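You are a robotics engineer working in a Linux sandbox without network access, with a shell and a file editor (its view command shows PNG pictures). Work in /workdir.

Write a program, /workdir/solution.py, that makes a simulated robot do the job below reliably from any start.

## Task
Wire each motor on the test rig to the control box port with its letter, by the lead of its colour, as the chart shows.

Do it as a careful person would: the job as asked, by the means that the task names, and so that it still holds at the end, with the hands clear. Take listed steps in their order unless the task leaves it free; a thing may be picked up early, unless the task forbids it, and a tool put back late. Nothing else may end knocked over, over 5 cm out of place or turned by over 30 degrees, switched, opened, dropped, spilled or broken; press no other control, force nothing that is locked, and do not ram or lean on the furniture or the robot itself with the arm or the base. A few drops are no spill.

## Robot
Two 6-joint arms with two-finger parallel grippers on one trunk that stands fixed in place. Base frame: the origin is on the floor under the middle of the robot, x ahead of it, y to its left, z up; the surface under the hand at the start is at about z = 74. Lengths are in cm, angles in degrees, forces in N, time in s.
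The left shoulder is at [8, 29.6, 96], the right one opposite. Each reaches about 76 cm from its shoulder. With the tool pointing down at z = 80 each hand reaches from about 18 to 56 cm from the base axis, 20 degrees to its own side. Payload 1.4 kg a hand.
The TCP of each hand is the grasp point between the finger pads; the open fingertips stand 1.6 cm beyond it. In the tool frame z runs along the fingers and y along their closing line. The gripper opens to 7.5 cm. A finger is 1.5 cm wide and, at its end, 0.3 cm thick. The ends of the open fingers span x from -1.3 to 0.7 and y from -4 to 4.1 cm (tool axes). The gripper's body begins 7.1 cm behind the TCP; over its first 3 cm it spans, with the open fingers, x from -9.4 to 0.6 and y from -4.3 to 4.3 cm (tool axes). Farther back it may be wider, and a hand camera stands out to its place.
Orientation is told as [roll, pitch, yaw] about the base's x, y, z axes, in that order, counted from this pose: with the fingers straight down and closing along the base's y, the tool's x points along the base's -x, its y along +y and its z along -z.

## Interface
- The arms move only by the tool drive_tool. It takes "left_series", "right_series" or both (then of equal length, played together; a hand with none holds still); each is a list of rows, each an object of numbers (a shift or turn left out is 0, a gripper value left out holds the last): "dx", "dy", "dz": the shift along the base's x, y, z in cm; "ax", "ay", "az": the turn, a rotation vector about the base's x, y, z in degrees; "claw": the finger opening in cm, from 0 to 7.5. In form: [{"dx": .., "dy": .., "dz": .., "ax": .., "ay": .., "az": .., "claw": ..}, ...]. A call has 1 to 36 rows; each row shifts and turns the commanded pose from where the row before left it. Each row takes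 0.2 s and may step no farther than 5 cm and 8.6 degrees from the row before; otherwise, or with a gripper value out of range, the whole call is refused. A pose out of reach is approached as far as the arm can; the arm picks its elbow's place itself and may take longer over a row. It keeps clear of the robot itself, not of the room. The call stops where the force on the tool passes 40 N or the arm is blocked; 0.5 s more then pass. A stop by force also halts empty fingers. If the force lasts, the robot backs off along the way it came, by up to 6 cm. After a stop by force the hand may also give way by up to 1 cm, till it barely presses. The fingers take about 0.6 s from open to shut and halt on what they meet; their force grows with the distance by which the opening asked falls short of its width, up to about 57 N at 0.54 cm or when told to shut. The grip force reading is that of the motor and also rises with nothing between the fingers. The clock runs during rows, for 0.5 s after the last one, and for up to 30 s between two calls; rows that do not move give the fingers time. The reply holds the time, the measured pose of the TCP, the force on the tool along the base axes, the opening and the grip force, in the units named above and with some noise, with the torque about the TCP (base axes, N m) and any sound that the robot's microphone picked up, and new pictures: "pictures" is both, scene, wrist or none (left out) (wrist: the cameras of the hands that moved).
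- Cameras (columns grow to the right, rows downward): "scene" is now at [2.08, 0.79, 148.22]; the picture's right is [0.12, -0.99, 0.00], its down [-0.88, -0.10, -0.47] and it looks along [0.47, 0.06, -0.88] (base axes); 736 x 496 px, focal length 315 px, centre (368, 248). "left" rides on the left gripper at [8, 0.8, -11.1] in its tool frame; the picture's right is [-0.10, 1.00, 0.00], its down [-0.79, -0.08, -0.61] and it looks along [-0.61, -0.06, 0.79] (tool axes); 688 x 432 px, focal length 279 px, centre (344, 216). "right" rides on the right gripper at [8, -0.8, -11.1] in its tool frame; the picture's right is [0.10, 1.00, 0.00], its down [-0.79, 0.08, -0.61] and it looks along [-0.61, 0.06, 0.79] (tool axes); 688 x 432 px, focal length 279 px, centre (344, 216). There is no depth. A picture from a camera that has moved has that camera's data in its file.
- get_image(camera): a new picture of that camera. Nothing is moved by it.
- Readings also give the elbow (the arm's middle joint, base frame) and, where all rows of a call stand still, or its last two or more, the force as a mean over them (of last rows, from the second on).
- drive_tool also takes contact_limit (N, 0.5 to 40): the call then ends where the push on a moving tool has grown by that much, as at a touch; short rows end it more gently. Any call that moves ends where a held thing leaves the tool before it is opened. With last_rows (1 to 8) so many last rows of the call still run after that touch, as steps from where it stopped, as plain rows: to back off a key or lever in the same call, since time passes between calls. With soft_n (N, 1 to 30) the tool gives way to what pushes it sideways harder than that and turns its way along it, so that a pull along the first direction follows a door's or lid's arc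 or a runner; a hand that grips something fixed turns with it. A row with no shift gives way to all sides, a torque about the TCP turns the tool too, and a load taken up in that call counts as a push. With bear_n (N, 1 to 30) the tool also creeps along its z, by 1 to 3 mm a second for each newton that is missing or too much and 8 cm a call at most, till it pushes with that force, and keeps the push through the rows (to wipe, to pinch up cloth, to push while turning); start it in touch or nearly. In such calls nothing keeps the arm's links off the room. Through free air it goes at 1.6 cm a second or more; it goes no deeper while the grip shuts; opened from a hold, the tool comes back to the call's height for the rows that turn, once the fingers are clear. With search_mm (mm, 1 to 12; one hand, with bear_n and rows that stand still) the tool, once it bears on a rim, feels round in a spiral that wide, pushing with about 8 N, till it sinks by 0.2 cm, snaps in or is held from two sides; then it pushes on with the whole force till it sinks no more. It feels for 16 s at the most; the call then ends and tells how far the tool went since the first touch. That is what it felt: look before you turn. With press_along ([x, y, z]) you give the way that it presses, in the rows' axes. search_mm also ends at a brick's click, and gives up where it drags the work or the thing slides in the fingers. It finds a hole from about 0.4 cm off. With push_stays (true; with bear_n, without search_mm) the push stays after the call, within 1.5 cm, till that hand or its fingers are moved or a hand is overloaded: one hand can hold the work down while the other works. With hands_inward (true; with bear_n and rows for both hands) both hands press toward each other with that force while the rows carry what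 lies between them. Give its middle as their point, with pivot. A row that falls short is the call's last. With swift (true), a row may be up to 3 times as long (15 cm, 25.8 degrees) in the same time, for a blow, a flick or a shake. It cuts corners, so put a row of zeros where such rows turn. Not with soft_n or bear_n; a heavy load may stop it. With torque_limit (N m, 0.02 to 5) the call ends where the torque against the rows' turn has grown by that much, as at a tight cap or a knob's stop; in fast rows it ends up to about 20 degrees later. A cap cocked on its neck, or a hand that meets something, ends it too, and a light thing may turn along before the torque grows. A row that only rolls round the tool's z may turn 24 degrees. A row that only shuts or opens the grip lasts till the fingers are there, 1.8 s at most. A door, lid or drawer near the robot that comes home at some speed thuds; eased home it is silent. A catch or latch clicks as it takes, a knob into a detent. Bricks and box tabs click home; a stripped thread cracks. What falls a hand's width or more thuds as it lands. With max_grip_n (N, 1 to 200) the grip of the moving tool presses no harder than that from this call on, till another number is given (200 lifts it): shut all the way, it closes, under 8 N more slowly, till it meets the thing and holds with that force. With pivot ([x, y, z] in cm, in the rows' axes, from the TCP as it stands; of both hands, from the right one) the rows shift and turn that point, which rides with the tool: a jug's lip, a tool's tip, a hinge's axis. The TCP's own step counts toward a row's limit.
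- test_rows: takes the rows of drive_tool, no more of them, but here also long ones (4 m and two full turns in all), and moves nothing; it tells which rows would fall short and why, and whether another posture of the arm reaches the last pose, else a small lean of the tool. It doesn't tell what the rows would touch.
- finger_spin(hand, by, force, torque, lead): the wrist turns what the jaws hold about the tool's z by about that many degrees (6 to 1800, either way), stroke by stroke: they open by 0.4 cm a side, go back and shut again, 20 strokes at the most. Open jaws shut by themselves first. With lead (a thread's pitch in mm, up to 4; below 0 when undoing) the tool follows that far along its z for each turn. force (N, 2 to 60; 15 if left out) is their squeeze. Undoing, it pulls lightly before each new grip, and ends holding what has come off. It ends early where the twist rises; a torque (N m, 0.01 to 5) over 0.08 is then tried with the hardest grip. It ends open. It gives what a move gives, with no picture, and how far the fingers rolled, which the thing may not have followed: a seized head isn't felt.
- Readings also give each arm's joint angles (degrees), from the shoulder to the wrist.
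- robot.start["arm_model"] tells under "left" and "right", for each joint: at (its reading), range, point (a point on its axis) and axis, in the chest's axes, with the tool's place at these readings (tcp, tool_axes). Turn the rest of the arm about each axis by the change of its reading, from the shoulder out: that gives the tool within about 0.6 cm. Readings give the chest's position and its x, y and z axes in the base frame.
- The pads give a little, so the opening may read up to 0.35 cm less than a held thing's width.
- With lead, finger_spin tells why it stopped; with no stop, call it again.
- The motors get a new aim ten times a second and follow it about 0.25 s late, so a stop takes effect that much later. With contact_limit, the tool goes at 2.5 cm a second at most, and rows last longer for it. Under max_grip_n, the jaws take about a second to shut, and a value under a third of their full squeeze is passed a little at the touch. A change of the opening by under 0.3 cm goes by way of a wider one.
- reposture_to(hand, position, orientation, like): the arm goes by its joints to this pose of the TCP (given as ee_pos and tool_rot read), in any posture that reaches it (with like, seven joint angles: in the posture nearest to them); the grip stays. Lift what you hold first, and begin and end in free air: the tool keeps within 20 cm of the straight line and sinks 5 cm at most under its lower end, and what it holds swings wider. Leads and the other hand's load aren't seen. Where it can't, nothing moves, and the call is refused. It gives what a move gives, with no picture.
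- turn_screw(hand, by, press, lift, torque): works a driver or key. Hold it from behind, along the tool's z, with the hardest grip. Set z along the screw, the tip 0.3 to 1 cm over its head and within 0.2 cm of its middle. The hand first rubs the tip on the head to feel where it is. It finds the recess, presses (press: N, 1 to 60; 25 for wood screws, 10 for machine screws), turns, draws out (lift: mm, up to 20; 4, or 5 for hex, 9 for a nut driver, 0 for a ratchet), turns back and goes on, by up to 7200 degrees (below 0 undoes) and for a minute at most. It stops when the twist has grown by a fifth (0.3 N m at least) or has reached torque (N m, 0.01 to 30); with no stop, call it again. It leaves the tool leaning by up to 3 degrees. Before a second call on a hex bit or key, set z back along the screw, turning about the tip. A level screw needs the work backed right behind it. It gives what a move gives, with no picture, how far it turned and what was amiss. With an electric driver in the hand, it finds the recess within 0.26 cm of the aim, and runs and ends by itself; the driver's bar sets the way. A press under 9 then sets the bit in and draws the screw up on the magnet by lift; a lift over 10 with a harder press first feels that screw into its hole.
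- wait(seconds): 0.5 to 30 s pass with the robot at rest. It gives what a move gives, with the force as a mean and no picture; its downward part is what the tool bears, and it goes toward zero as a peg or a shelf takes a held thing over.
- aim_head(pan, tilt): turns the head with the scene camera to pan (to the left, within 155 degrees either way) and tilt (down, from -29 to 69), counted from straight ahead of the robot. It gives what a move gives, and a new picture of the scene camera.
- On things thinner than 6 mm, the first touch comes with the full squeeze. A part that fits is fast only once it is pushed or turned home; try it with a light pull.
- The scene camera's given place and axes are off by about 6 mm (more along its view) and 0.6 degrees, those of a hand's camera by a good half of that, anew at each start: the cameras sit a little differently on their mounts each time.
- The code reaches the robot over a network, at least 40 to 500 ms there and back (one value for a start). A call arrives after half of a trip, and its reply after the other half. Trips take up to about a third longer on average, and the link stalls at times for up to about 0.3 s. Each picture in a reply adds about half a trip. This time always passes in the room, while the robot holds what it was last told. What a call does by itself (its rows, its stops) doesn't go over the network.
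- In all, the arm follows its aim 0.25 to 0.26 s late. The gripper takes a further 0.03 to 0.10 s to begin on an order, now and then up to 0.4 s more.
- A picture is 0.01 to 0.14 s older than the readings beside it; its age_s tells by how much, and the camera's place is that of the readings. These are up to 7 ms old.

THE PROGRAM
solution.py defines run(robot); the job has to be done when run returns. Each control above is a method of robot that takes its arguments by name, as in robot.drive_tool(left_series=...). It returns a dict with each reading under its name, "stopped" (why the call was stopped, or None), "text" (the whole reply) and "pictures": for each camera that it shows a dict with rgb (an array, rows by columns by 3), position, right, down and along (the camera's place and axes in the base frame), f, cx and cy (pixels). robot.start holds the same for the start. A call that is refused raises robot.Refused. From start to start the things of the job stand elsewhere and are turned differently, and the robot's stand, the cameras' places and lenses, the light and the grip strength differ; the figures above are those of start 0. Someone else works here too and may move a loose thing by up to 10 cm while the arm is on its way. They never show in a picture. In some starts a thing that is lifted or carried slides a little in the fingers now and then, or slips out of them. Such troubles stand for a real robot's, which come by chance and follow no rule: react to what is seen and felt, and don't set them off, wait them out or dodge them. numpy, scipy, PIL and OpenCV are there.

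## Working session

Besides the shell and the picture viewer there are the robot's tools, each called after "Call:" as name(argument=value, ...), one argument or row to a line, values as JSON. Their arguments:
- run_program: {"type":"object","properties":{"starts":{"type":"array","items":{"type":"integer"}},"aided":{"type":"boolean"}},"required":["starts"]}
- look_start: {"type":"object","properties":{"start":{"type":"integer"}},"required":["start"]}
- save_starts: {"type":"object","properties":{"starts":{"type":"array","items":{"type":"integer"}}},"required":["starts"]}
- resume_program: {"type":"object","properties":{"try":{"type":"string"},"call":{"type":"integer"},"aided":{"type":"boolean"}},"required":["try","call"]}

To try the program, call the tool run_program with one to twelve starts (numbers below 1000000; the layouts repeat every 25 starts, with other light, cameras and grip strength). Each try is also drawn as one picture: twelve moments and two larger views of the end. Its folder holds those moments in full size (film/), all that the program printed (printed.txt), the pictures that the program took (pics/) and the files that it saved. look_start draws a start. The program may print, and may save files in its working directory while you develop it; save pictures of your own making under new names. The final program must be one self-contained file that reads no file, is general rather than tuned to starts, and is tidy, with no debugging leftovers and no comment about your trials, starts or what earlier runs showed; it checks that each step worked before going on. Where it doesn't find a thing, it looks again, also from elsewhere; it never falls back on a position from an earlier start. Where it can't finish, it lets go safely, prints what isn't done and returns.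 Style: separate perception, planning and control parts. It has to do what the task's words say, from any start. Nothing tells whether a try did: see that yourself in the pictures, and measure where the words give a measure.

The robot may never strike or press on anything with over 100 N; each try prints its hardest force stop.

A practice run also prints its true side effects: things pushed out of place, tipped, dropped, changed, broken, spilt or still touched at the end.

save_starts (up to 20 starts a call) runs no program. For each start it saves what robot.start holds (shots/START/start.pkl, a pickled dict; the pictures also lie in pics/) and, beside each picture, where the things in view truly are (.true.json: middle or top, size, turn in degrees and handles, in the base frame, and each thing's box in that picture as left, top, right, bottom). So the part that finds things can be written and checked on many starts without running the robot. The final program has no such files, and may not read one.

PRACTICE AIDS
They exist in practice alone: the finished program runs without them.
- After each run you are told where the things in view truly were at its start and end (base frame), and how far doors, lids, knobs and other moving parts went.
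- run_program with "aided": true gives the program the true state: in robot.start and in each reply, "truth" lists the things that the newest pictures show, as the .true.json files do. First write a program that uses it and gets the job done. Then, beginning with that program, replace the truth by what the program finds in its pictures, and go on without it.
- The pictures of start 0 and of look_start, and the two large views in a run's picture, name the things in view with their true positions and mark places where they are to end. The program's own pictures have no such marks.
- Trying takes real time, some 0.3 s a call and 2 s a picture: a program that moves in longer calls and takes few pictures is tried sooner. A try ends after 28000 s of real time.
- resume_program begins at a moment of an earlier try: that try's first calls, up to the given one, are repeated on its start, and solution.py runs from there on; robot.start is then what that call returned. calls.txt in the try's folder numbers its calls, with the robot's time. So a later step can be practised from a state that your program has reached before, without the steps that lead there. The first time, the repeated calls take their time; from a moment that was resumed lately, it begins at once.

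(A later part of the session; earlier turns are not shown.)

Call:
run_program(
  starts=[400,401,404,405,407,410,411,416,419,423],
)

```text
start 400: the program ran to its end; ended at 918 s after 372 calls; force stops 1, the hardest at 40 N; side effects: none; picture: runs/024_start400/film.png
truly, at the start (base frame, cm): blue motor lead middle [35.8, 33.2, 74.3]; blue plug middle [46.5, 37.9, 74.6], turned -81.0 degrees; blue plug middle [47.4, 31.9, 74.6], turned -81.0 degrees; yellow motor lead middle [28.6, 19.8, 74.3]; yellow plug middle [40.3, 20.7, 74.6], turned -101.0 degrees; yellow plug middle [39.1, 14.8, 74.6], turned -101.0 degrees; green motor lead middle [33.8, 6.0, 74.3]; green plug middle [45.5, 6.6, 74.6], turned -102.0 degrees; green plug middle [44.2, 0.8, 74.6], turned -102.0 degrees; red motor lead middle [31.0, -7.4, 74.3]; red plug middle [42.6, -6.3, 74.6], turned -100.0 degrees; red plug middle [41.6, -12.2, 74.6], turned -100.0 degrees
truly, at the end (base frame, cm): blue motor lead middle [41.2, -5.0, 76.1]; blue plug middle [51.2, 5.8, 77.4], turned -89.0 degrees; blue plug middle [51.2, -16.0, 77.4], turned -90.0 degrees; yellow motor lead middle [40.2, -3.5, 75.6]; yellow plug middle [51.2, 1.4, 77.4], turned -90.0 degrees; yellow plug middle [51.2, -7.5, 77.4], turned -90.0 degrees; green motor lead middle [41.3, 20.9, 76.0]; green plug middle [51.2, 32.0, 77.4], turned -90.0 degrees; green plug middle [51.2, 10.2, 77.4], turned -91.0 degrees; red motor lead middle [40.1, 18.8, 75.8]; red plug middle [51.2, 23.5, 77.4], turned -89.0 degrees; red plug middle [51.2, 14.6, 77.4], turned -90.0 degrees
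All four motors are wired.

start 401: the program ran to its end; ended at 822 s after 328 calls; force stops 0; side effects: none; picture: runs/024_start401/film.png
truly, at the start (base frame, cm): blue motor lead middle [31.1, 21.7, 74.3]; blue plug middle [40.5, 28.6, 74.6], turned -69.0 degrees; blue plug middle [42.7, 23.0, 74.6], turned -69.0 degrees; yellow motor lead middle [25.2, 4.6, 74.3]; yellow plug middle [36.0, 9.0, 74.6], turned -83.0 degrees; yellow plug middle [36.7, 3.0, 74.6], turned -83.0 degrees; green motor lead middle [28.4, -5.3, 74.3]; green plug middle [39.5, -1.7, 74.6], turned -87.0 degrees; green plug middle [39.8, -7.7, 74.6], turned -87.0 degrees; red motor lead middle [31.5, -17.6, 74.3]; red plug middle [42.5, -13.7, 74.6], turned -85.0 degrees; red plug middle [43.0, -19.7, 74.6], turned -85.0 degrees
truly, at the end (base frame, cm): blue motor lead middle [36.2, -10.0, 76.1]; blue plug middle [46.2, 0.8, 77.4], turned -90.0 degrees; blue plug middle [46.2, -21.0, 77.4], turned -90.0 degrees; yellow motor lead middle [35.1, -8.0, 75.7]; yellow plug middle [46.2, -3.6, 77.4], turned -90.0 degrees; yellow plug middle [46.2, -12.5, 77.4], turned -90.0 degrees; green motor lead middle [36.3, 16.1, 75.7]; green plug middle [46.2, 27.0, 77.4], turned -90.0 degrees; green plug middle [46.2, 5.2, 77.4], turned -90.0 degrees; red motor lead middle [35.1, 13.8, 75.8]; red plug middle [46.2, 18.5, 77.4], turned -90.0 degrees; red plug middle [46.2, 9.6, 77.4], turned -90.0 degrees
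Trying anew: the fingers don't hold the red plug.
Trying anew: the fingers rest on something.
All four motors are wired.

start 404: the program ran to its end; ended at 896 s after 345 calls; force stops 0; side effects: none; picture: runs/024_start404/film.png
truly, at the start (base frame, cm): blue motor lead middle [30.5, 16.0, 74.3]; blue plug middle [42.0, 18.1, 74.6], turned -95.0 degrees; blue plug middle [41.5, 12.1, 74.6], turned -95.0 degrees; yellow motor lead middle [27.0, 5.9, 74.3]; yellow plug middle [38.7, 6.8, 74.6], turned -100.0 degrees; yellow plug middle [37.6, 0.9, 74.6], turned -100.0 degrees; green motor lead middle [29.9, -7.7, 74.3]; green plug middle [40.7, -3.2, 74.6], turned -82.0 degrees; green plug middle [41.5, -9.1, 74.6], turned -82.0 degrees; red motor lead middle [24.5, -22.6, 74.3]; red plug middle [34.2, -16.0, 74.6], turned -71.0 degrees; red plug middle [36.1, -21.7, 74.6], turned -71.0 degrees
truly, at the end (base frame, cm): blue motor lead middle [41.2, -15.0, 76.1]; blue plug middle [51.2, -4.2, 77.4], turned -89.0 degrees; blue plug middle [51.2, -26.0, 77.4], turned -90.0 degrees; yellow motor lead middle [40.1, -13.5, 75.7]; yellow plug middle [51.2, -8.6, 77.4], turned -90.0 degrees; yellow plug middle [51.2, -17.5, 77.4], turned -90.0 degrees; green motor lead middle [41.3, 11.0, 75.7]; green plug middle [51.2, 22.0, 77.4], turned -90.0 degrees; green plug middle [51.2, 0.2, 77.4], turned -90.0 degrees; red motor lead middle [40.1, 9.0, 75.8]; red plug middle [51.2, 13.5, 77.4], turned -90.0 degrees; red plug middle [51.2, 4.6, 77.4], turned -90.0 degrees
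Trying anew: another lead lies across the yellow plug.
All four motors are wired.

start 405: the program ran to its end; ended at 699 s after 295 calls; force stops 0; side effects: none; picture: runs/024_start405/film.png
truly, at the start (base frame, cm): blue motor lead middle [34.4, 15.7, 74.3]; blue plug middle [41.9, 24.6, 74.6], turned -54.0 degrees; blue plug middle [45.4, 19.7, 74.6], turned -55.0 degrees; yellow motor lead middle [29.0, 7.0, 74.5]; yellow plug middle [39.6, 11.9, 74.6], turned -78.0 degrees; yellow plug middle [40.4, 7.2, 74.7], turned -76.0 degrees; green motor lead middle [31.6, 3.4, 74.4]; green plug middle [43.1, 1.1, 74.6], turned -115.0 degrees; green plug middle [40.5, -4.2, 74.6], turned -116.0 degrees; red motor lead middle [28.8, -17.5, 74.3]; red plug middle [38.2, -10.5, 74.6], turned -68.0 degrees; red plug middle [40.4, -16.0, 74.6], turned -68.0 degrees
truly, at the end (base frame, cm): blue motor lead middle [41.2, -10.0, 76.1]; blue plug middle [51.2, 0.8, 77.4], turned -90.0 degrees; blue plug middle [51.2, -21.0, 77.4], turned -90.0 degrees; yellow motor lead middle [40.2, -8.3, 75.6]; yellow plug middle [51.2, -3.6, 77.4], turned -90.0 degrees; yellow plug middle [51.2, -12.5, 77.4], turned -90.0 degrees; green motor lead middle [41.3, 16.0, 75.7]; green plug middle [51.2, 26.9, 77.4], turned -89.0 degrees; green plug middle [51.2, 5.2, 77.4], turned -90.0 degrees; red motor lead middle [40.1, 14.0, 75.8]; red plug middle [51.2, 18.5, 77.4], turned -90.0 degrees; red plug middle [51.2, 9.6, 77.4], turned -90.0 degrees
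All four motors are wired.

start 407: the program ran to its end; ended at 834 s after 356 calls; force stops 0; side effects: none; picture: runs/024_start407/film.png
truly, at the start (base frame, cm): blue motor lead middle [34.3, 13.0, 74.3]; blue plug middle [45.9, 14.2, 74.6], turned -99.0 degrees; blue plug middle [45.0, 8.3, 74.6], turned -99.0 degrees; yellow motor lead middle [33.8, -4.4, 74.4]; yellow plug middle [44.9, -0.8, 74.6], turned -87.0 degrees; yellow plug middle [45.2, -6.8, 74.6], turned -88.0 degrees; green motor lead middle [29.8, -9.2, 74.4]; green plug middle [40.8, -13.2, 74.6], turned -122.0 degrees; green plug middle [37.4, -18.0, 74.6], turned -126.0 degrees; red motor lead middle [33.0, -23.6, 74.3]; red plug middle [44.7, -23.4, 74.6], turned -104.0 degrees; red plug middle [43.2, -29.2, 74.6], turned -104.0 degrees
truly, at the end (base frame, cm): blue motor lead middle [41.2, -25.0, 76.1]; blue plug middle [51.2, -14.2, 77.4], turned -90.0 degrees; blue plug middle [51.2, -36.0, 77.4], turned -90.0 degrees; yellow motor lead middle [40.2, -23.5, 75.7]; yellow plug middle [51.2, -18.6, 77.4], turned -90.0 degrees; yellow plug middle [51.2, -27.5, 77.4], turned -90.0 degrees; green motor lead middle [41.3, 1.1, 75.7]; green plug middle [51.2, 12.0, 77.4], turned -90.0 degrees; green plug middle [51.2, -9.8, 77.4], turned -90.0 degrees; red motor lead middle [40.1, -1.1, 75.8]; red plug middle [51.2, 3.5, 77.4], turned -90.0 degrees; red plug middle [51.2, -5.4, 77.4], turned -90.0 degrees
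Trying anew: the green plug is not where it was.
Trying anew: the green plug is not where it was.
Trying anew: another lead lies across the blue plug.
All four motors are wired.

start 410: the program ran to its end; ended at 768 s after 336 calls; force stops 1, the hardest at 40 N; side effects: none; picture: runs/024_start410/film.png
truly, at the start (base frame, cm): blue motor lead middle [25.0, 11.6, 74.3]; blue plug middle [36.2, 14.8, 74.6], turned -89.0 degrees; blue plug middle [36.3, 8.8, 74.6], turned -89.0 degrees; yellow motor lead middle [28.4, -3.8, 74.3]; yellow plug middle [40.0, -2.1, 74.6], turned -96.0 degrees; yellow plug middle [39.3, -8.1, 74.6], turned -96.0 degrees; green motor lead middle [30.7, -17.1, 74.3]; green plug middle [42.2, -19.6, 74.6], turned -117.0 degrees; green plug middle [39.4, -24.9, 74.6], turned -117.0 degrees; red motor lead middle [31.2, -39.9, 74.3]; red plug middle [42.0, -35.3, 74.6], turned -82.0 degrees; red plug middle [42.8, -41.3, 74.6], turned -82.0 degrees; wiring chart middle [65.9, -12.4, 83.8], turned -88.0 degrees
truly, at the end (base frame, cm): blue motor lead middle [36.2, -25.0, 76.2]; blue plug middle [46.2, -14.2, 77.4], turned -90.0 degrees; blue plug middle [46.2, -36.0, 77.4], turned -90.0 degrees; yellow motor lead middle [35.1, -23.2, 75.7]; yellow plug middle [46.2, -18.6, 77.4], turned -90.0 degrees; yellow plug middle [46.2, -27.5, 77.4], turned -90.0 degrees; green motor lead middle [36.3, 1.1, 75.7]; green plug middle [46.2, 12.0, 77.4], turned -90.0 degrees; green plug middle [46.2, -9.8, 77.4], turned -90.0 degrees; red motor lead middle [35.1, -1.1, 75.8]; red plug middle [46.2, 3.5, 77.4], turned -90.0 degrees; red plug middle [46.2, -5.4, 77.4], turned -90.0 degrees
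All four motors are wired.

start 411: the program ran to its end; ended at 793 s after 325 calls; force stops 0; side effects: none; picture: runs/024_start411/film.png
truly, at the start (base frame, cm): blue motor lead middle [26.2, 15.2, 74.3]; blue plug middle [36.1, 21.5, 74.6], turned -71.0 degrees; blue plug middle [37.8, 15.9, 74.6], turned -74.0 degrees; yellow motor lead middle [26.8, 8.4, 74.4]; yellow plug middle [38.5, 10.2, 74.6], turned -93.0 degrees; yellow plug middle [37.5, 4.8, 74.6], turned -95.0 degrees; green motor lead middle [31.0, -1.8, 74.3]; green plug middle [42.0, -5.8, 74.6], turned -125.0 degrees; green plug middle [38.5, -10.7, 74.6], turned -125.0 degrees; red motor lead middle [26.0, -23.0, 74.3]; red plug middle [37.0, -19.1, 74.6], turned -86.0 degrees; red plug middle [37.4, -25.1, 74.6], turned -86.0 degrees; wiring chart middle [66.6, 4.2, 83.8], turned -89.0 degrees
truly, at the end (base frame, cm): blue motor lead middle [36.2, -15.1, 76.1]; blue plug middle [46.2, -4.2, 77.4], turned -90.0 degrees; blue plug middle [46.2, -26.0, 77.4], turned -90.0 degrees; yellow motor lead middle [35.1, -13.0, 75.6]; yellow plug middle [46.2, -8.6, 77.3], turned -90.0 degrees; yellow plug middle [46.2, -17.5, 77.4], turned -90.0 degrees; green motor lead middle [36.3, 11.0, 75.7]; green plug middle [46.2, 22.0, 77.4], turned -90.0 degrees; green plug middle [46.2, 0.2, 77.4], turned -90.0 degrees; red motor lead middle [35.1, 8.9, 75.8]; red plug middle [46.2, 13.5, 77.4], turned -90.0 degrees; red plug middle [46.2, 4.6, 77.4], turned -90.0 degrees
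All four motors are wired.

start 416: the program ran to its end; ended at 940 s after 406 calls; force stops 0; side effects: none; picture: runs/024_start416/film.png
truly, at the start (base frame, cm): blue motor lead middle [34.0, 16.3, 74.4]; blue plug middle [45.8, 18.0, 74.6], turned -89.0 degrees; blue plug middle [44.7, 15.1, 74.6], turned -80.0 degrees; yellow motor lead middle [38.1, 15.1, 74.6]; yellow plug middle [45.9, 7.6, 74.7], turned 58.0 degrees; yellow plug middle [39.1, 4.5, 74.6], turned -6.0 degrees; green motor lead middle [35.1, -7.3, 74.3]; green plug middle [46.4, -4.3, 74.6], turned -90.0 degrees; green plug middle [46.4, -10.3, 74.6], turned -90.0 degrees; red motor lead middle [35.1, -17.1, 74.3]; red plug middle [46.1, -21.0, 74.6], turned -125.0 degrees; red plug middle [42.7, -26.0, 74.6], turned -125.0 degrees
truly, at the end (base frame, cm): blue motor lead middle [41.2, -19.9, 76.2]; blue plug middle [51.2, -9.2, 77.4], turned -90.0 degrees; blue plug middle [51.2, -31.0, 77.4], turned -91.0 degrees; yellow motor lead middle [40.2, -18.7, 75.9]; yellow plug middle [51.2, -22.5, 77.4], turned 90.0 degrees; yellow plug middle [51.2, -13.6, 77.4], turned 90.0 degrees; green motor lead middle [41.3, 6.1, 75.7]; green plug middle [51.2, 17.0, 77.4], turned -89.0 degrees; green plug middle [51.2, -4.8, 77.4], turned -91.0 degrees; red motor lead middle [40.3, 5.0, 76.0]; red plug middle [51.2, 8.5, 77.4], turned -89.0 degrees; red plug middle [51.2, -0.4, 77.4], turned -90.0 degrees
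Trying anew: another lead lies across the yellow plug.
All four motors are wired.

start 419: the program ran to its end; ended at 690 s after 292 calls; force stops 0; side effects: none; picture: runs/024_start419/film.png
truly, at the start (base frame, cm): blue motor lead middle [31.5, 26.3, 74.3]; blue plug middle [43.0, 28.5, 74.6], turned -94.0 degrees; blue plug middle [42.6, 22.5, 74.6], turned -94.0 degrees; yellow motor lead middle [27.1, 9.9, 74.3]; yellow plug middle [38.8, 10.0, 74.6], turned -105.0 degrees; yellow plug middle [37.3, 4.2, 74.6], turned -105.0 degrees; green motor lead middle [33.8, 8.3, 75.2]; green plug middle [44.9, 7.7, 74.6], turned -106.0 degrees; green plug middle [43.3, 1.9, 74.6], turned -106.0 degrees; red motor lead middle [33.3, -6.4, 74.3]; red plug middle [44.8, -7.8, 74.6], turned -112.0 degrees; red plug middle [42.6, -13.4, 74.6], turned -112.0 degrees
truly, at the end (base frame, cm): blue motor lead middle [41.2, -10.0, 76.1]; blue plug middle [51.2, 0.8, 77.4], turned -90.0 degrees; blue plug middle [51.2, -21.0, 77.4], turned -90.0 degrees; yellow motor lead middle [40.2, -8.4, 75.6]; yellow plug middle [51.2, -3.6, 77.4], turned -90.0 degrees; yellow plug middle [51.2, -12.5, 77.4], turned -90.0 degrees; green motor lead middle [41.5, 16.2, 76.4]; green plug middle [51.2, 27.0, 77.4], turned -90.0 degrees; green plug middle [51.2, 5.2, 77.4], turned -90.0 degrees; red motor lead middle [40.1, 14.0, 75.9]; red plug middle [51.2, 18.5, 77.4], turned -90.0 degrees; red plug middle [51.2, 9.6, 77.4], turned -90.0 degrees
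Trying anew: another lead lies across the yellow plug.
Trying anew: another lead lies across the yellow plug.
Trying anew: another lead lies across the yellow plug.
Trying anew: the fingers rest on something.
All four motors are wired.

start 423: the program ran to its end; ended at 739 s after 304 calls; force stops 0; side effects: none; picture: runs/024_start423/film.png
truly, at the start (base frame, cm): blue motor lead middle [25.9, 13.0, 74.3]; blue plug middle [37.3, 10.7, 74.6], turned -116.0 degrees; blue plug middle [34.7, 5.3, 74.6], turned -116.0 degrees; yellow motor lead middle [33.5, -11.0, 74.3]; yellow plug middle [42.2, -3.3, 74.6], turned -67.0 degrees; yellow plug middle [45.1, -8.7, 74.6], turned -62.0 degrees; green motor lead middle [32.8, -13.6, 74.6]; green plug middle [45.0, -13.3, 74.6], turned -103.0 degrees; green plug middle [42.3, -19.4, 74.6], turned -100.0 degrees; red motor lead middle [30.5, -25.4, 74.3]; red plug middle [42.2, -24.8, 74.6], turned -102.0 degrees; red plug middle [40.9, -30.7, 74.6], turned -102.0 degrees; wiring chart middle [71.7, -12.9, 83.8], turned -85.0 degrees
truly, at the end (base frame, cm): blue motor lead middle [41.2, -25.1, 76.1]; blue plug middle [51.2, -14.2, 77.4], turned -90.0 degrees; blue plug middle [51.2, -36.0, 77.4], turned -90.0 degrees; yellow motor lead middle [40.1, -23.2, 75.7]; yellow plug middle [51.2, -18.6, 77.4], turned -90.0 degrees; yellow plug middle [51.2, -27.5, 77.4], turned -90.0 degrees; green motor lead middle [41.3, 1.1, 75.7]; green plug middle [51.2, 12.0, 77.4], turned -90.0 degrees; green plug middle [51.2, -9.8, 77.4], turned -90.0 degrees; red motor lead middle [40.1, -1.2, 75.8]; red plug middle [51.2, 3.5, 77.4], turned -90.0 degrees; red plug middle [51.2, -5.4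, 77.4], turned -90.0 degrees
Trying anew: the blue plug is not where it was.
Trying anew: another lead lies across the yellow plug.
All four motors are wired.
```

```bash
cd /workdir && python dev/an.py runs/024* 2>&1 | cut -c1-220 | head -60
```

```text
== 024_start400 35 moves; seat 0.1 0.08 0.04 0.05 0.01 0.01 0.07 0.04
   #90 gL (-8,11,27)>slot0 | h-0.06,0.0,-0 T0.03,0.02,-0.15 P7:0.02,0.05,-0.26 | h-0.06,0.0,-0 T0.05,-0.03,0.0 P7:0.4,-0.01,0.02 P15:0.84,0.0,0.05 SNAP
   #152 yL (-13,24,3)>LIFT(-17) .
   #162 bL (-5,30,2)>(-4,23,14) HEARD pop call 166
   #178 yR (-7,-17,15)>slot1 | h-0.02,0.03,-1 T0.06,0.08,0.06 P7:0.01,0.04,-0.08 | h-0.02,0.01,-0 T-0.0,0.01,0.02 P7:0.28,0.16,0.06 P15:0.76,0.16,0.11 SNAP
   #211 bL (-5,28,8)>LIFT(43) .
   #221 gL (-2,24,37) sk-25>slot0 . stopped stopped in row 20 (left hand): the force on the tool passed [-4.8, -0.5, -0.3] [-1.97 23.96 4.28] call 234 | h-0.04,0.53,-19 T0.12,-0.01,-0.03 P7:0.43,-0.0,-0.02 P15:0.72,0.12,
   #286 bL (-7,10,16)>slot0 | h0.1,0.07,3 T-0.04,0.06,-0.34 P7:0.08,-0.04,-0.29 | h0.1,0.06,4 T0.23,0.0,-0.03 P7:0.49,-0.14,-0.0 P15:1.01,-0.03,-0.02 SNAP
   #324 gL (-1,24,0)>slot0 . tug 0.07380035084983172
   #334 rL (-1,16,0)>slot0 . tug 0.03853522729105108
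   #344 rL (-1,7,0)>slot1 . tug 0.11033009466451693
   #354 gL (-1,2,0)>slot1 . tug 0.08838457049123738
== 024_start401 35 moves; seat 0.09 0.03 0.08 0.08 0.01 0.02 0.02 0.02
   #105 rR steep (-5,-17,4)>(-13,-11,2) . width 2.15 SETBACK the fingers don't hold the red plug call 108
   #111 rR steep (-4,-23,2)>(-13,-17,-1) . down [0.29 0.16 -1.12] SETBACK the fingers rest on something call 115 lag [-0.55 0.54 3.26 -0.74 0.91 -0.08] [] call 117
   #158 yL steep (-8,30,2)>(-14,34,29) .
   #166 yL steep (-10,25,0)>(-16,29,27) .
   #174 yL steep (-15,29,26)>(-10,10,-25) .
== 024_start404 39 moves; seat 0.06 0.04 0.02 0.03 0.04 0.02 0.04 0.05
   #8 bL steep (-10,20,-5)>(-19,20,-20) .
   #15 bL steep (-11,14,-4)>(-20,14,-19) .
   #24 bL steep (-19,14,-18)>(-7,18,0) .
   #81 bL (-6,33,-11)>LIFT(47) .
   #221 yR (-13,8,37)>slot0 cover 0.63 SETBACK another lead lies across the yellow plug call 222
   #225 yR (-12,-14,-39)>LIFT(-17) .
== 024_start405 30 moves; seat 0.15 0.02 0.06 0.01 0.05 0.02 0.05 0.05
   #8 bL steep (-11,22,35)>(-18,26,4) .
   #39 yL (-12,4,13)>LIFT(17) .
   #155 yL (-6,21,19)>LIFT(-13) .
== 024_start407 38 moves; seat 0.06 0.03 0.06 0.07 0.08 0.09 0.03 0.05
   #8 gR steep (-12,-1,-33)>(-19,1,-8) .
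   #15 gR steep (-15,-6,-36)>(-21,-4,-12) . SETBACK the green plug is not where it was call 16
   #34 gL steep (-18,0,-32)>(-21,5,-33) .
   #41 gR steep (-20,-3,-39)>(-21,2,-40) . SETBACK the green plug is not where it was call 42
   #46 yL (-11,5,-13)>LIFT(17) .
   #57 bL (-11,32,-12)>(-13,36,0) cover 0.86 SETBACK another lead lies across the blue plug call 58
   #68 bL (-7,43,-3)>LIFT(47) .
   #79 yL (-7,17,20)>LIFT(23) .
   #97 gL (-20,3,-100)>LIFT(1) .
   #239 yR (-7,-12,-1)>slot1 | h-0.06,0.02,-1 T0.11,0.07,-0.13 P7:0.13,-0.02,0.01 | h-0.06,0.03,-1 T0.14,-0.03,0.04 P7:0.42,0.04,0.06 P15:0.87,0.07,0.06 SNAP
   #261 bL (-4,40,-19)>LIFT(43) .
== 024_start410 36 moves; seat 0.05 0.05 0.03 0.04 0.1 0.16 0.1 0.12
   #66 gR (-8,-13,-32)>(-4,-21,-47) MISSING r00(-5,-16,13) g00(-10,9,48)(-4,-21,-39) b00(-10,42,9)(-10,36,7) y00(-8,28,-13)(-13,24,-11) call 76
   #86 gR (-4,-20,-30)>(-10,-8,0) stopped stopped in row 1 (right hand): the force on the tool passed [0.1, 0.0, 0.4] [-4.04 -19.19 1.87] call 91
   #143 bL leaning back (-10,36,7)>(-19,34,-9) .
   #150 bL leaning back (-10,42,7)>(-19,40,-8) .
   #251 bL leaning back (-18,33,-18)>(-13,26,25) .
   #258 bL steep (-17,40,38)>(-7,32,0) .
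== 024_start411 35 moves; seat 0.05 0.01 0.03 0.07 0.07 0.06 0.09 0.11
   #206 yR (-7,10,23)>slot0 | h-0.08,-0.01,4 T0.03,-0.01,-0.25 P7:0.16,-0.02,-0.08 | h-0.08,-0.01,4 T0.36,0.13,-0.03 P7:0.46,0.21,-0.01 P15:1.06,0.26,0.02 SNAP
== 024_start416 41 moves; seat 0.09 0.05 0.06 0.04 0.03 0.04 0.03 0.03
   #23 bL (-7,25,2)>LIFT(47) .
   #33 yL (-7,14,-43)>LIFT(23) .
   #180 yR (-10,6,-18)>(-7,-8,0) cover 1.62 SETBACK another lead lies across the yellow plug call 181
   #184 yR (-5,15,-11)>LIFT(-5) . HEARD pop, pop call 188
   #194 yR (-15,-14,-48)>LIFT(-25) . MISSING r00(-10,-11,-30) g11 b00(-7,47,-31)(-16,41,-34) y00(-13,-18,23)(-7,-25,19) call 207
   #207 rR (-10,-11,-30)>LIFT(-13) .
   #358 gL (-1,24,0)>slot0 . tug 0.064875014787376
   #368 rL (-1,16,0)>slot0 . tug 0.12576568210795114
   #378 rL (-1,7,0)>slot1 . tug 0.2255195895041766
```

```bash
cd /workdir && cat dev/final.sh && sh dev/final.sh && python -c "import solution" && wc solution.py && grep -n "DBG\|REC(\|CALLS\|PUSHING\|SCRAMBLE\|Counted" solution.py; awk 'length>120' solution.py | wc -l
```

```text
cd /workdir; cat src/[a-d]_*.py | grep -v '# DBG$' | python -c "import sys;print(sys.stdin.read().rstrip())" > ${1:-solution.py}
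 1704 10153 84510 solution.py
0
```

```bash
cd /workdir && sed -n 1,520p solution.py
```

```text
"""Wires each motor of the test rig to its control box port with the lead of its colour.

The program looks at the table, chooses one move of one plug, makes it and looks again.
A lead that lies far from its sockets is walked there, one end at a time.

Lengths are in cm, angles in degrees. Unless told otherwise, places are in the rig's frame:
origin on the table under the middle of the box's face, x into the rig, y to the left, z up.
A plug's frame has its origin in the middle of the body, x along the tongue and z up.
"""
from contextlib import suppress
from copy import copy
from dataclasses import dataclass
from itertools import combinations, product

import cv2
import numpy as np
from scipy.sparse.csgraph import connected_components
from scipy.spatial import KDTree
from scipy.spatial.transform import Rotation

# ======================================================================================
# Geometry
# ======================================================================================

X, Y, Z = np.eye(3)
FINGERS_DOWN = np.diag([-1.0, 1.0, -1.0])


def frame(position=(0, 0, 0), turn=(0, 0, 0)):
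    """Pose matrix (or a stack of them) from a position and a rotation vector."""
    position, turn = np.broadcast_arrays(np.asarray(position, float), np.asarray(turn, float))
    pose = np.zeros(position.shape[:-1] + (4, 4))
    rotation = Rotation.from_rotvec(np.radians(turn).reshape(-1, 3)).as_matrix()
    pose[..., :3, :3] = rotation.reshape(position.shape + (3,))
    pose[..., :3, 3] = position
    pose[..., 3, 3] = 1
    return pose


def place_of(pose):
    return pose[..., :3, 3]


def turn_of(pose):
    return Rotation.from_matrix(pose[..., :3, :3]).as_rotvec(degrees=True)


def yaw_of(pose):
    return np.degrees(np.arctan2(pose[..., 1, 0], pose[..., 0, 0]))


def carry(pose, points):
    """Points of a pose's own frame in the outer frame."""
    return np.asarray(points) @ np.swapaxes(pose[..., :3, :3], -1, -2) + pose[..., None, :3, 3]


def nudged(pose, step):
    """The pose shifted by step[:3] and turned about its origin by step[3:], in outer axes."""
    step = np.asarray(step, float)
    moved = frame(turn=step[..., 3:]) @ pose
    moved[..., :3, 3] = place_of(pose) + step[..., :3]
    return moved


def shifted(pose, shift):
    return frame(shift) @ pose


def step_between(start, goal):
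    """The step for which nudged(start, step) is the goal."""
    turn = turn_of(goal[..., :3, :3] @ np.swapaxes(start[..., :3, :3], -1, -2))
    return np.concatenate([place_of(goal) - place_of(start), turn], axis=-1)


def corners(xs, ys, zs):
    return np.array(list(product(xs, ys, zs)), float)


def ramp(value, zero, one):
    return np.clip((value - zero) / (one - zero), 0, 1)


def length(vectors):
    return np.linalg.norm(vectors, axis=-1)


# ======================================================================================
# What the things are like
# ======================================================================================

LETTER_OF = {"red": "X", "green": "Y", "blue": "Z", "yellow": "E"}      # the wiring chart
COLOURS = tuple(LETTER_OF)
PORT_Y = {"X": 6.6, "Y": 2.2, "Z": -2.2, "E": -6.6}
MOTOR_Y = (24.0, 15.5, -15.5, -24.0)
SLOT_Z, SLOT_HALF = 3.39, (0.625, 0.313)
BOX_HALF, BOX_BOTTOM, BOX_TOP = 9.04, 1.45, 6.0
BOARD_FRONT, BOARD_HALF, BOARD_TOP = -0.51, 27.95, 1.04
BLOCK_HALF, BLOCK_BOTTOM, BLOCK_TOP, BLOCK_DEPTH = 1.33, 1.685, 4.5, 1.66
MOTOR_FRONT, MOTOR_BAND_TOP = 1.44, 5.46
PLATE_FRONT, PLATE_HALF, PLATE_Z = 0.35, 2.77, 1.29
DISC_X, DISC_TOP, DISC_RADIUS, DISC_THICK = 3.55, 8.67, 1.546, 0.476
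TABLE_HEIGHT, WOOD = 74.0, (190, 148, 95)

PLUG_HALF, PLUG_CHAMFER = np.array([1.2, 0.8, 0.6]), 0.144
TONGUE_TIP = 2.01
PLUG_PARTS = (("body", -PLUG_HALF + 0.03, PLUG_HALF - 0.03),
              ("tongue", (1.2, -0.55, -0.2), (TONGUE_TIP, 0.55, 0.2)),
              ("boot", (-2.2, -0.28, -0.28), (-1.2, 0.28, 0.28)),
              ("cable", (-3.4, -0.2, -0.25), (-2.2, 0.2, 0.15)))

# One finger in the tool's frame, y counted from its pad: tip (inner, outer), knee,
# shoulder, far corner of the tip, far edge, and the corners of its root.
FINGER = np.array([[0.483, 0, 1.6], [0.575, 0.253, 1.65], [0.595, 0.736, -1.133],
                   [0.679, 2.366, -5.249], [-0.759, 0, 1.509], [-4.026, 0.129, -2.441],
                   [-4.1, 0, -6.6], [0.7, 0, -6.6], [0.7, 2.4, -6.6]])
HAND_BODY = corners((-9.4, 0.7), (-4.5, 4.5), (-5.9, -10.0))


def finger_points(width, side):
    return (FINGER + Y * width / 2) * [1, side, 1]


def seat_pose(y):
    """Pose of a plug that is home in the slot at y."""
    return frame((-PLUG_HALF[0], y, SLOT_Z))


# ======================================================================================
# Perception
# ======================================================================================

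# Mixes of red, green and blue that tell each colour from greys, even under a glossy highlight.
CHROMA = {"red": (1, -1.2, 0), "green": (-1, 1, 0), "blue": (-1, 0, 1), "yellow": (0, 1, -1.05)}
# How each colour shifts the wood's logarithms of red over green and of green over blue.
CABLE_TINT = {"red": (1, 0), "green": (-0.95, 0.3), "blue": (-0.4, -0.92), "yellow": (0, 1)}


class Image:
    """A picture, with maps that tell how much each pixel looks like each material."""

    def __init__(self, picture):
        self.rgb = self.balanced(picture["rgb"].astype(np.float32))
        self.f, self.centre = picture["f"], np.array([picture["cx"], picture["cy"]])
        self.given_pose = frame(picture["position"])
        axes = np.array([picture["right"], picture["down"], picture["along"]]).T
        self.given_pose[:3, :3] = Rotation.from_matrix(axes).as_matrix()
        self.hidden = np.zeros(self.rgb.shape[:2], np.float32)

        red, green, blue = cv2.split(cv2.GaussianBlur(self.rgb, (0, 0), 0.5))
        warm, deep = np.log((red + 8) / (green + 8)), np.log((green + 8) / (blue + 8))
        top = np.maximum(np.maximum(red, green), blue)
        lit = ramp(top, 22, 40)
        greenish = (0.21 - warm) * ramp(deep, 0.15, 0.33) * ramp(red, 205, 175)
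        self.tint = {"red": lit * (warm - 0.6 * deep) * ramp(deep, -0.1, 0.1) / 0.9,
                     "green": lit * greenish,
                     "blue": lit * (0.3 - deep) * ramp(red, 160, 130),
                     "yellow": lit * (deep - 1.5 * warm - 0.06) * ramp(greenish, 0.35, 0.15) / 0.8}
        self.like = {"red": ramp(self.tint["red"], 0.28, 0.6), "green": ramp(self.tint["green"], 0.25, 0.55),
                     "blue": ramp(self.tint["blue"], 0.36, 0.62), "yellow": ramp(self.tint["yellow"], 0.28, 0.6)}
        vivid = np.max(list(self.like.values()), axis=0)
        dark = ramp(top, 120, 65) * (1 - vivid)
        pale = ramp(deep, 0.32, 0.22) * (1 - vivid) * (1 - dark)
        self.like.update(vivid=vivid, dark=dark, pale=pale, wood=1 - vivid - dark - pale,
                         bright=pale * ramp(np.minimum(red, blue), 115, 165))

    @staticmethod
    def balanced(rgb):
        """The picture with brightness and colour cast evened out on the table's wood."""
        few = rgb[::4, ::4].reshape(-1, 3)
        warm, deep = -np.diff(np.log(few + 8), axis=1).T
        wood = (warm > 0.05) & (warm < 0.45) & (deep > 0.25) & (deep < 0.65) & (few[:, 0] > 100)
        return rgb * np.float32(WOOD / np.median(few[wood], axis=0)) if wood.mean() > 0.02 else rgb

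    def project(self, camera, points):
        local = carry(np.linalg.inv(camera), points)
        return self.centre + self.f * local[..., :2] / np.maximum(local[..., 2:], 0.5)

    def rays(self, camera, pixels):
        pixels = np.atleast_2d(pixels)
        local = np.c_[(pixels - self.centre) / self.f, np.ones(len(pixels))]
        return local @ camera[:3, :3].T

    def on_level(self, camera, pixels, z):
        """Where the rays of these pixels meet the level z."""
        rays = self.rays(camera, pixels)
        return place_of(camera) + rays * (z - camera[2, 3]) / np.minimum(rays[:, 2:], -1e-3)

    def without(self, camera, bodies):
        """The picture with the pixels hidden that these convex bodies cover."""
        image = copy(self)
        image.hidden = self.hidden.copy()
        for points in bodies:
            fill(image.hidden, self.project(camera, points), 1)
        return image


def fill(layer, pixels, value):
    hull = cv2.convexHull(np.clip(pixels, -2e4, 2e4).astype(np.float32))
    cv2.fillConvexPoly(layer, np.round((hull - 0.5) * 16).astype(np.int32), value, shift=4)


def sample(layer, pixels, outside=0.0, method=cv2.INTER_LINEAR):
    """Values of a map at an array (one or two axes) of pixel places."""
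    grid = np.clip(pixels - 0.5, -50, 5000).astype(np.float32)
    values = cv2.remap(layer, grid if grid.ndim == 3 else grid[None], None, method, borderValue=outside)
    return values if grid.ndim == 3 else values[0]


def search(score, spread, rounds=5, count=300):
    """The parameters near zero with the best score, by sampling ever closer round the best."""
    random = np.random.default_rng(0)
    best, spread = np.zeros(len(spread)), np.asarray(spread, float)
    for stage in range(rounds):
        trials = best + spread * random.standard_normal((count, len(spread)))
        trials[0] = best
        scores = score(trials, stage)
        elite = trials[np.argsort(-scores)[:count // 12]]
        best, spread = elite[0], np.maximum(elite.std(axis=0), 0.4 * spread)
    return best, scores.max()


@dataclass
class Edges:
    """Points on edges of a model; `rise` leads to the side that is brighter in `layer`."""
    points: np.ndarray
    tangents: np.ndarray
    rise: np.ndarray
    layer: np.ndarray

    @staticmethod
    def along(segments):
        rows = []
        for start, end, count, rise, layer in segments:
            start, end = np.array(start, float), np.array(end, float)
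            rows += [(start + (end - start) * (i + 1) / (count + 1), (end - start) / length(end - start), rise, layer)
                     for i in range(count)]
        return Edges(*(np.array(column) for column in zip(*rows)))

    def moved(self, pose):
        return Edges(carry(pose, self.points), self.tangents @ pose[:3, :3].T, self.rise @ pose[:3, :3].T, self.layer)


def find_edges(image, camera, edges, radius):
    """Seeks each edge point across its edge. Gives the pixels found, the normals and which are sound."""
    pixels = image.project(camera, edges.points)
    along = image.project(camera, edges.points + 0.01 * edges.tangents) - pixels
    along /= length(along)[:, None] + 1e-12
    normals = along[:, ::-1] * [1, -1]
    normals *= np.sign(((image.project(camera, edges.points + 0.01 * edges.rise) - pixels) * normals).sum(1))[:, None]
    offsets = np.arange(-radius - 1, radius + 1.01, 0.25)
    line = pixels[:, None] + normals[:, None] * offsets[:, None]
    profile = sum(sample(image.rgb, line + k * along[:, None], method=cv2.INTER_CUBIC) for k in (-1, 0, 1)) / 3
    contrast = np.zeros((len(pixels), len(offsets) - 6))
    for layer in set(edges.layer):
        rows = edges.layer == layer
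        if layer in CHROMA:
            level = profile[rows] @ CHROMA[layer]
            contrast[rows] = 1.5 * (level[:, 6:] - level[:, :-6])
        elif layer in image.like:
            inside = sample(image.like[layer], line[rows, 3:-3] + 2.5 * normals[rows, None])
            beyond = sample(image.like[layer], line[rows, 3:-3] - 2.5 * normals[rows, None])
            contrast[rows] = length(profile[rows, 6:] - profile[rows, :-6]) * ramp(inside - beyond, 0.2, 0.6)
        else:
            level = profile[rows].min(axis=2) if layer == "white" else profile[rows].max(axis=2)
            contrast[rows] = 1.5 * (level[:, 6:] - level[:, :-6])
    offsets, each = offsets[3:-3], np.arange(len(pixels))
    peak = np.zeros_like(contrast)
    peak[:, 1:-1] = contrast[:, 1:-1] * (contrast[:, 1:-1] >= np.maximum(contrast[:, :-2], contrast[:, 2:]))
    best = np.clip((peak * np.exp(-0.5 * (offsets / radius) ** 2)).argmax(1), 1, len(offsets) - 2)
    before, top, after = (contrast[each, best + k] for k in (-1, 0, 1))
    fine = np.clip(0.5 * (before - after) / np.minimum(before - 2 * top + after, -1e-6), -1, 1)
    found = pixels + normals * (offsets[best] + 0.25 * fine)[:, None]
    in_view = np.max([sample(image.hidden, pixels + k * normals, outside=1) for k in (-3, 0, 3)], axis=0) < 0.01
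    return found, normals, in_view & (peak[each, best] > 14), in_view


@dataclass
class Fit:
    step: np.ndarray            # the parameters found
    information: np.ndarray     # what the picture alone tells of them
    matched: int                # edge points that lie on an edge of the picture
    visible: int


def fit_edges(image, model, covariance, radii, expected=None):
    """Fits parameters so that model(parameters) = (camera, edges) lies on the picture's edges."""
    prior = np.linalg.inv(covariance)
    step = np.zeros(len(prior))
    expected = step if expected is None else expected
    for radius in radii:
        camera, edges = model(step)
        found, normals, sound, in_view = find_edges(image, camera, edges, radius)

        def misfit(parameters):
            camera, edges = model(parameters)
            return ((image.project(camera, edges.points) - found) * normals).sum(1)[sound]

        error = misfit(step)
        slope = np.array([(misfit(step + 1e-3 * unit) - error) / 1e-3 for unit in np.eye(len(step))]).T
        change = np.zeros(len(step))
        for _ in range(8):
            weight = (1 + ((error + slope @ change) / (0.45 * radius)) ** 2) ** -2 / (0.35 * radius) ** 2
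            information = slope.T @ (slope * weight[:, None])
            change = -np.linalg.solve(information + prior, slope.T @ (weight * error) + prior @ (step - expected))
        step = step + change
    return Fit(step, information, int((abs(error + slope @ change) < 0.8).sum()), int(in_view.sum()))


# ---------------------------------------------------------------------------- the hand

def calibrate_mount(image, mount, width):
    """The hand camera's pose in the tool's frame, from the outline of the open fingers."""
    segments = []
    for side in (1, -1):
        p = finger_points(width, side)
        segments += [(p[0], p[1], 2, Z, "light"), (p[1], p[2], 10, side * Y, "light"),
                     (p[2], p[3], 14, side * Y, "light"), (p[0], p[4], 5, -side * Y, "light"),
                     (p[4], p[5], 10, -side * Y, "light")]
    edges = Edges.along(segments)
    fit = fit_edges(image, lambda step: (nudged(mount, step), edges), np.diag([0.3] * 3 + [0.25] * 3) ** 2,
                    (20, 20, 14, 10, 6, 4, 3, 2, 2))
    return nudged(mount, fit.step), fit.matched / len(edges.points)


# ---------------------------------------------------------------------------- the rig

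def rig_patches():
    """Points on the rig and round it, by material."""
    pale = [corners([0], np.arange(-8.7, 8.8, 1.45), (1.8, 2.5, 4.2)),
            corners([0.3, 2.5], (-8.7, -4.4, 0, 4.4, 8.7), [BOX_TOP])]
    wood = [corners((-1.6, -0.5), np.arange(-27, 27.1, 3), [0.4]),
            corners([0.3, 1.5], (-19.75, -11.5, -9.7, 9.7, 11.5, 19.75), [1.05])]
    dark, vivid = [corners([0], PORT_Y.values(), [SLOT_Z])], []
    for y in MOTOR_Y:
        pale.append(corners([0], y + np.array([-1, 0, 1]), (2.1, 2.6, 4.2)))
        dark.append(corners([0], [y], [SLOT_Z]))
        dark.append(corners([MOTOR_FRONT], y + np.array([-1.7, 1.7]), (3.2, 4.2, 5.1)))
        vivid.append(corners(DISC_X + np.array([-1.1, 0.0]), y + np.array([-1.1, 1.1]), [DISC_TOP - 0.15]))
        vivid.append(corners([0.7], y + np.array([-2.2, 2.2]), [PLATE_Z]))
    return {name: np.vstack(points) for name, points in dict(pale=pale, wood=wood, dark=dark, vivid=vivid).items()}


def rig_edges():
    """The straight edges of the rig, as seen from the front."""
    segments = [((BOARD_FRONT, -BOARD_HALF, 0), (BOARD_FRONT, BOARD_HALF, 0), 40, -Z, "light"),
                ((BOARD_FRONT, -BOARD_HALF, BOARD_TOP), (BOARD_FRONT, BOARD_HALF, BOARD_TOP), 40, Z, "light"),
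                ((0, -BOX_HALF, BOX_BOTTOM), (0, BOX_HALF, BOX_BOTTOM), 20, Z, "white"),
                ((0, -BOX_HALF, BOX_TOP), (0, BOX_HALF, BOX_TOP), 20, Z, "white")]
    (wide, high), front = SLOT_HALF, MOTOR_FRONT
    for side in (1, -1):
        box, board = side * BOX_HALF, side * BOARD_HALF
        segments.append(((0, box, BOX_BOTTOM), (0, box, BOX_TOP), 8, -side * Y, "white"))
        segments.append(((BOARD_FRONT, board, 0), (BOARD_FRONT, board, BOARD_TOP), 3, side * Y, "light"))
        for y in (*PORT_Y.values(), *MOTOR_Y):
            edge, z = y + side * wide, SLOT_Z + side * high
            segments.append(((0, y - 0.8 * wide, z), (0, y + 0.8 * wide, z), 4, side * Z, "light"))
            segments.append(((0, edge, SLOT_Z - high / 2), (0, edge, SLOT_Z + high / 2), 3, side * Y, "light"))
        for y in MOTOR_Y:
            edge = y + side * BLOCK_HALF
            segments.append(((0, edge, BLOCK_BOTTOM), (0, edge, BLOCK_TOP), 5, -side * Y, "white"))
    for y in MOTOR_Y:
        left, right = y + BLOCK_HALF, y - BLOCK_HALF
        segments += [((0, left, BLOCK_BOTTOM), (0, right, BLOCK_BOTTOM), 4, Z, "white"),
                     ((BLOCK_DEPTH, left, BLOCK_TOP), (BLOCK_DEPTH, right, BLOCK_TOP), 4, -X, "white"),
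                     ((front, y - 1.7, MOTOR_BAND_TOP), (front, y + 1.7, MOTOR_BAND_TOP), 6, Z, "light"),
                     ((PLATE_FRONT, y - PLATE_HALF, PLATE_Z), (PLATE_FRONT, y + PLATE_HALF, PLATE_Z), 6, X, "vivid")]
    return segments


def outline(image, camera, points, layer, spacing, shortest=0.0):
    """Segments of the outline of a convex body."""
    hull = points[cv2.convexHull(image.project(camera, points).astype(np.float32), returnPoints=False)[:, 0]]
    return [(a, b, max(1, round(length(b - a) / spacing)), points.mean(0) - (a + b) / 2, layer)
            for a, b in zip(hull, np.roll(hull, 1, axis=0)) if length(b - a) > shortest]


RIG_PATCHES, RIG_EDGES = rig_patches(), rig_edges()
DISC_RIM = np.array([(DISC_X + DISC_RADIUS * np.cos(a), DISC_RADIUS * np.sin(a), z)
                     for a in np.arange(16) * np.pi / 8 for z in (DISC_TOP, DISC_TOP - DISC_THICK)])


def rig_likeness(image, cameras, blur):
    """For each of these camera poses: how well the picture shows the rig's materials in their places."""
    total = 0
    for name, points in RIG_PATCHES.items():
        layer = np.where(image.hidden > 0, 0.3, image.like[name]).astype(np.float32)
        total = total + sample(cv2.GaussianBlur(layer, (0, 0), blur), image.project(cameras, points), 0.3).mean(-1)
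    return total / len(RIG_PATCHES)


def find_rig(image):
    """The rig's pose in the base frame from a scene picture, and how well it matches."""
    grid = np.array(list(product(np.arange(36, 66, 1.5), np.arange(-30, 31, 1.5), (-16, -8, 0, 8, 16))))
    poses = frame(np.c_[grid[:, :2], np.full(len(grid), TABLE_HEIGHT)], grid[:, 2:] * Z)
    rig = poses[rig_likeness(image, np.linalg.inv(poses) @ image.given_pose, 2.5).argmax()]

    def score(steps, stage):
        return rig_likeness(image, np.linalg.inv(nudged(rig, steps)) @ image.given_pose, max(2 - 0.4 * stage, 0.6))

    step, match = search(score, (0.8, 0.8, 0.8, 0, 0, 3), rounds=7)
    return nudged(rig, step), match


def motor_places(image, camera):
    """The y of the motor of each colour, from the discs on their shafts."""
    rim = corners(DISC_X + np.array([-0.9, 0, 0.9]), (-0.9, 0, 0.9), [DISC_TOP])
    discs = [image.project(camera, rim + y * Y) for y in MOTOR_Y]
    seen = [[sample(image.like[colour], disc).mean() for disc in discs] for colour in COLOURS]
    return {colour: MOTOR_Y[np.argmax(row)] for colour, row in zip(COLOURS, seen) if max(row) > 0.2}


def locate_hand(image, tool, mount, covariance):
    """The true pose of the tool from the rig in its camera's picture, given an estimate and its covariance."""
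    root = np.linalg.cholesky(covariance)
    start = tool
    if np.sqrt(np.diag(covariance)[3:]).max() > 1.0:
        def score(units, stage):
            cameras = nudged(tool, units @ root.T) @ mount
            return rig_likeness(image, cameras, max(7 - 1.2 * stage, 1)) - 0.002 * (units ** 2).sum(1)
        start = nudged(tool, root @ search(score, np.ones(6), rounds=8, count=500)[0])
    segments = list(RIG_EDGES)
    for y in MOTOR_Y:
        segments += outline(image, start @ mount, DISC_RIM + y * Y, "vivid", 0.7)
    edges = Edges.along(segments)
    fit = fit_edges(image, lambda step: (nudged(start, step) @ mount, edges), covariance,
                    (6, 5, 4, 3, 2, 2, 1.5), step_between(start, tool))
    return nudged(start, fit.step), fit


# ---------------------------------------------------------------------------- plugs and cables

PLUG_HULL = np.array([corner * (PLUG_HALF - PLUG_CHAMFER * (1 - axis))
                      for corner in corners((-1, 1), (-1, 1), (-1, 1)) for axis in np.eye(3)])


class PlugMatcher:
    """Scores poses of a plug near a place by casting the picture's rays at its parts."""

    def __init__(self, image, camera, colour, place, reach=3.0, gloss=0.0):
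        """With `gloss` near 1, the upper face may lack its colour."""
        radius = reach * image.f / length(place - place_of(camera))
        steps = np.linspace(-radius, radius, 33)
        offsets = np.array([(u, v) for u in steps for v in steps if np.hypot(u, v) <= radius])
        pixels = image.project(camera, [place]) + offsets
        pixels = pixels[sample(image.hidden, pixels, outside=1) < 0.5]
        own, pale, dark, tint = (sample(layer, pixels) if len(pixels) else np.zeros(0) for layer in (
            image.like[colour], image.like["bright"], image.like["dark"], image.tint[colour]))
        cable = ramp(tint, 0.08, 0.35)
        self.gain = {"body": 2 * own - 1, "top": (2 - gloss) * own - 1 + gloss, "tongue": 1.8 * pale - 0.2 - own,
                     "boot": 2.2 * dark - 0.3 - 0.3 * own, "cable": cable - 0.2}
        self.rays, self.eye = image.rays(camera, pixels).astype(np.float32), place_of(camera)
        self.area = (2 * reach / 32) ** 2

    def __call__(self, poses):
        """The matching area, in square cm, for each pose."""
        rotation = poses[:, :3, :3].astype(np.float32)
        eye = np.einsum("hi,hij->hj", self.eye - place_of(poses), rotation).astype(np.float32)
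        inverse = 1 / (np.einsum("ni,hij->jhn", self.rays, rotation, optimize=True) + np.float32(1e-9))
        nearest = np.full(inverse.shape[1:], np.inf, np.float32)
        value = np.zeros_like(nearest)
        for name, low, high in PLUG_PARTS:
            a, b = ((np.float32(bound) - eye).T[..., None] * inverse for bound in (low, high))
            entries = np.minimum(a, b)
            enter, leave = entries.max(0), np.maximum(a, b).min(0)
            hit = (leave > enter) & (enter < nearest)
            gain = self.gain[name]
            if name == "body":
                gain = np.where(entries[2] == enter, self.gain["top"], gain)
            nearest, value = np.where(hit, enter, nearest), np.where(hit, gain, value)
        return value.sum(1) * self.area


def lying(x, y, yaw, on_side=False):
    """Pose of a plug that lies on the table."""
    x, y, yaw = np.broadcast_arrays(x, y, yaw)
    pose = frame(np.stack([x, y, 0 * x + PLUG_HALF[1 if on_side else 2]], axis=-1), yaw[..., None] * Z)
    return pose @ frame(turn=90 * on_side * X)


def match_lying(matcher, place, on_side=False, yaw=None):
    """The best pose of a plug on the table near a place, and its score."""
    yaws = np.arange(-180, 180, 10.0)
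    scores = matcher(lying(place[0], place[1], yaws, on_side))
    if yaw is not None:
        scores = scores + 0.3 * np.cos(np.radians(yaws - yaw))
    first = np.array([place[0], place[1], yaws[scores.argmax()]])
    step, score = search(lambda steps, _: matcher(lying(*(first + steps).T, on_side)), (0.25, 0.25, 8),
                         rounds=3, count=48)
    return lying(*(first + step), on_side), score


def colour_peaks(layer, blur, least):
    """Pixel places of the blobs of a map, the strongest first."""
    smooth = cv2.GaussianBlur(layer, (0, 0), blur)
    size = 2 * int(1.5 * blur) + 1
    rows, columns = np.nonzero((smooth >= cv2.dilate(smooth, np.ones((size, size)))) & (smooth > least))
    order = np.argsort(-smooth[rows, columns])
    return np.c_[columns, rows][order] + 0.5


def find_loose_plugs(image, camera, colour, in_slots):
    """Poses of the plugs of a colour that lie on the table, given the poses of those that are in slots."""
    image = image.without(camera, [carry(plug, PLUG_HULL * 1.3) for plug in in_slots])
    layer = image.like[colour].copy()
    fill(layer, image.project(camera, corners((0.2, 7), (-29, 29), (1, 9))), 0)
    plugs = []
    while len(plugs) + len(in_slots) < 2:
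        peaks = colour_peaks(layer * (1 - image.hidden), 0.55 * image.f / length(place_of(camera)), 0.3)
        places = image.on_level(camera, peaks, 0.7) if len(peaks) else np.zeros((0, 3))
        x, y = places[:, 0], abs(places[:, 1])
        places = places[(x > -40) & (x < np.where(y < 29, 0.5, 8)) & (y < 60)]
        found = [match_lying(PlugMatcher(image, camera, colour, place), place) for place in places[:4 - len(plugs)]]
        pose, score = max(found, key=lambda match: match[1], default=(None, 0))
        if score < 1.0:
            break
        plugs.append(pose)
        image = image.without(camera, [carry(pose, PLUG_HULL * 1.1)])
    return plugs
```

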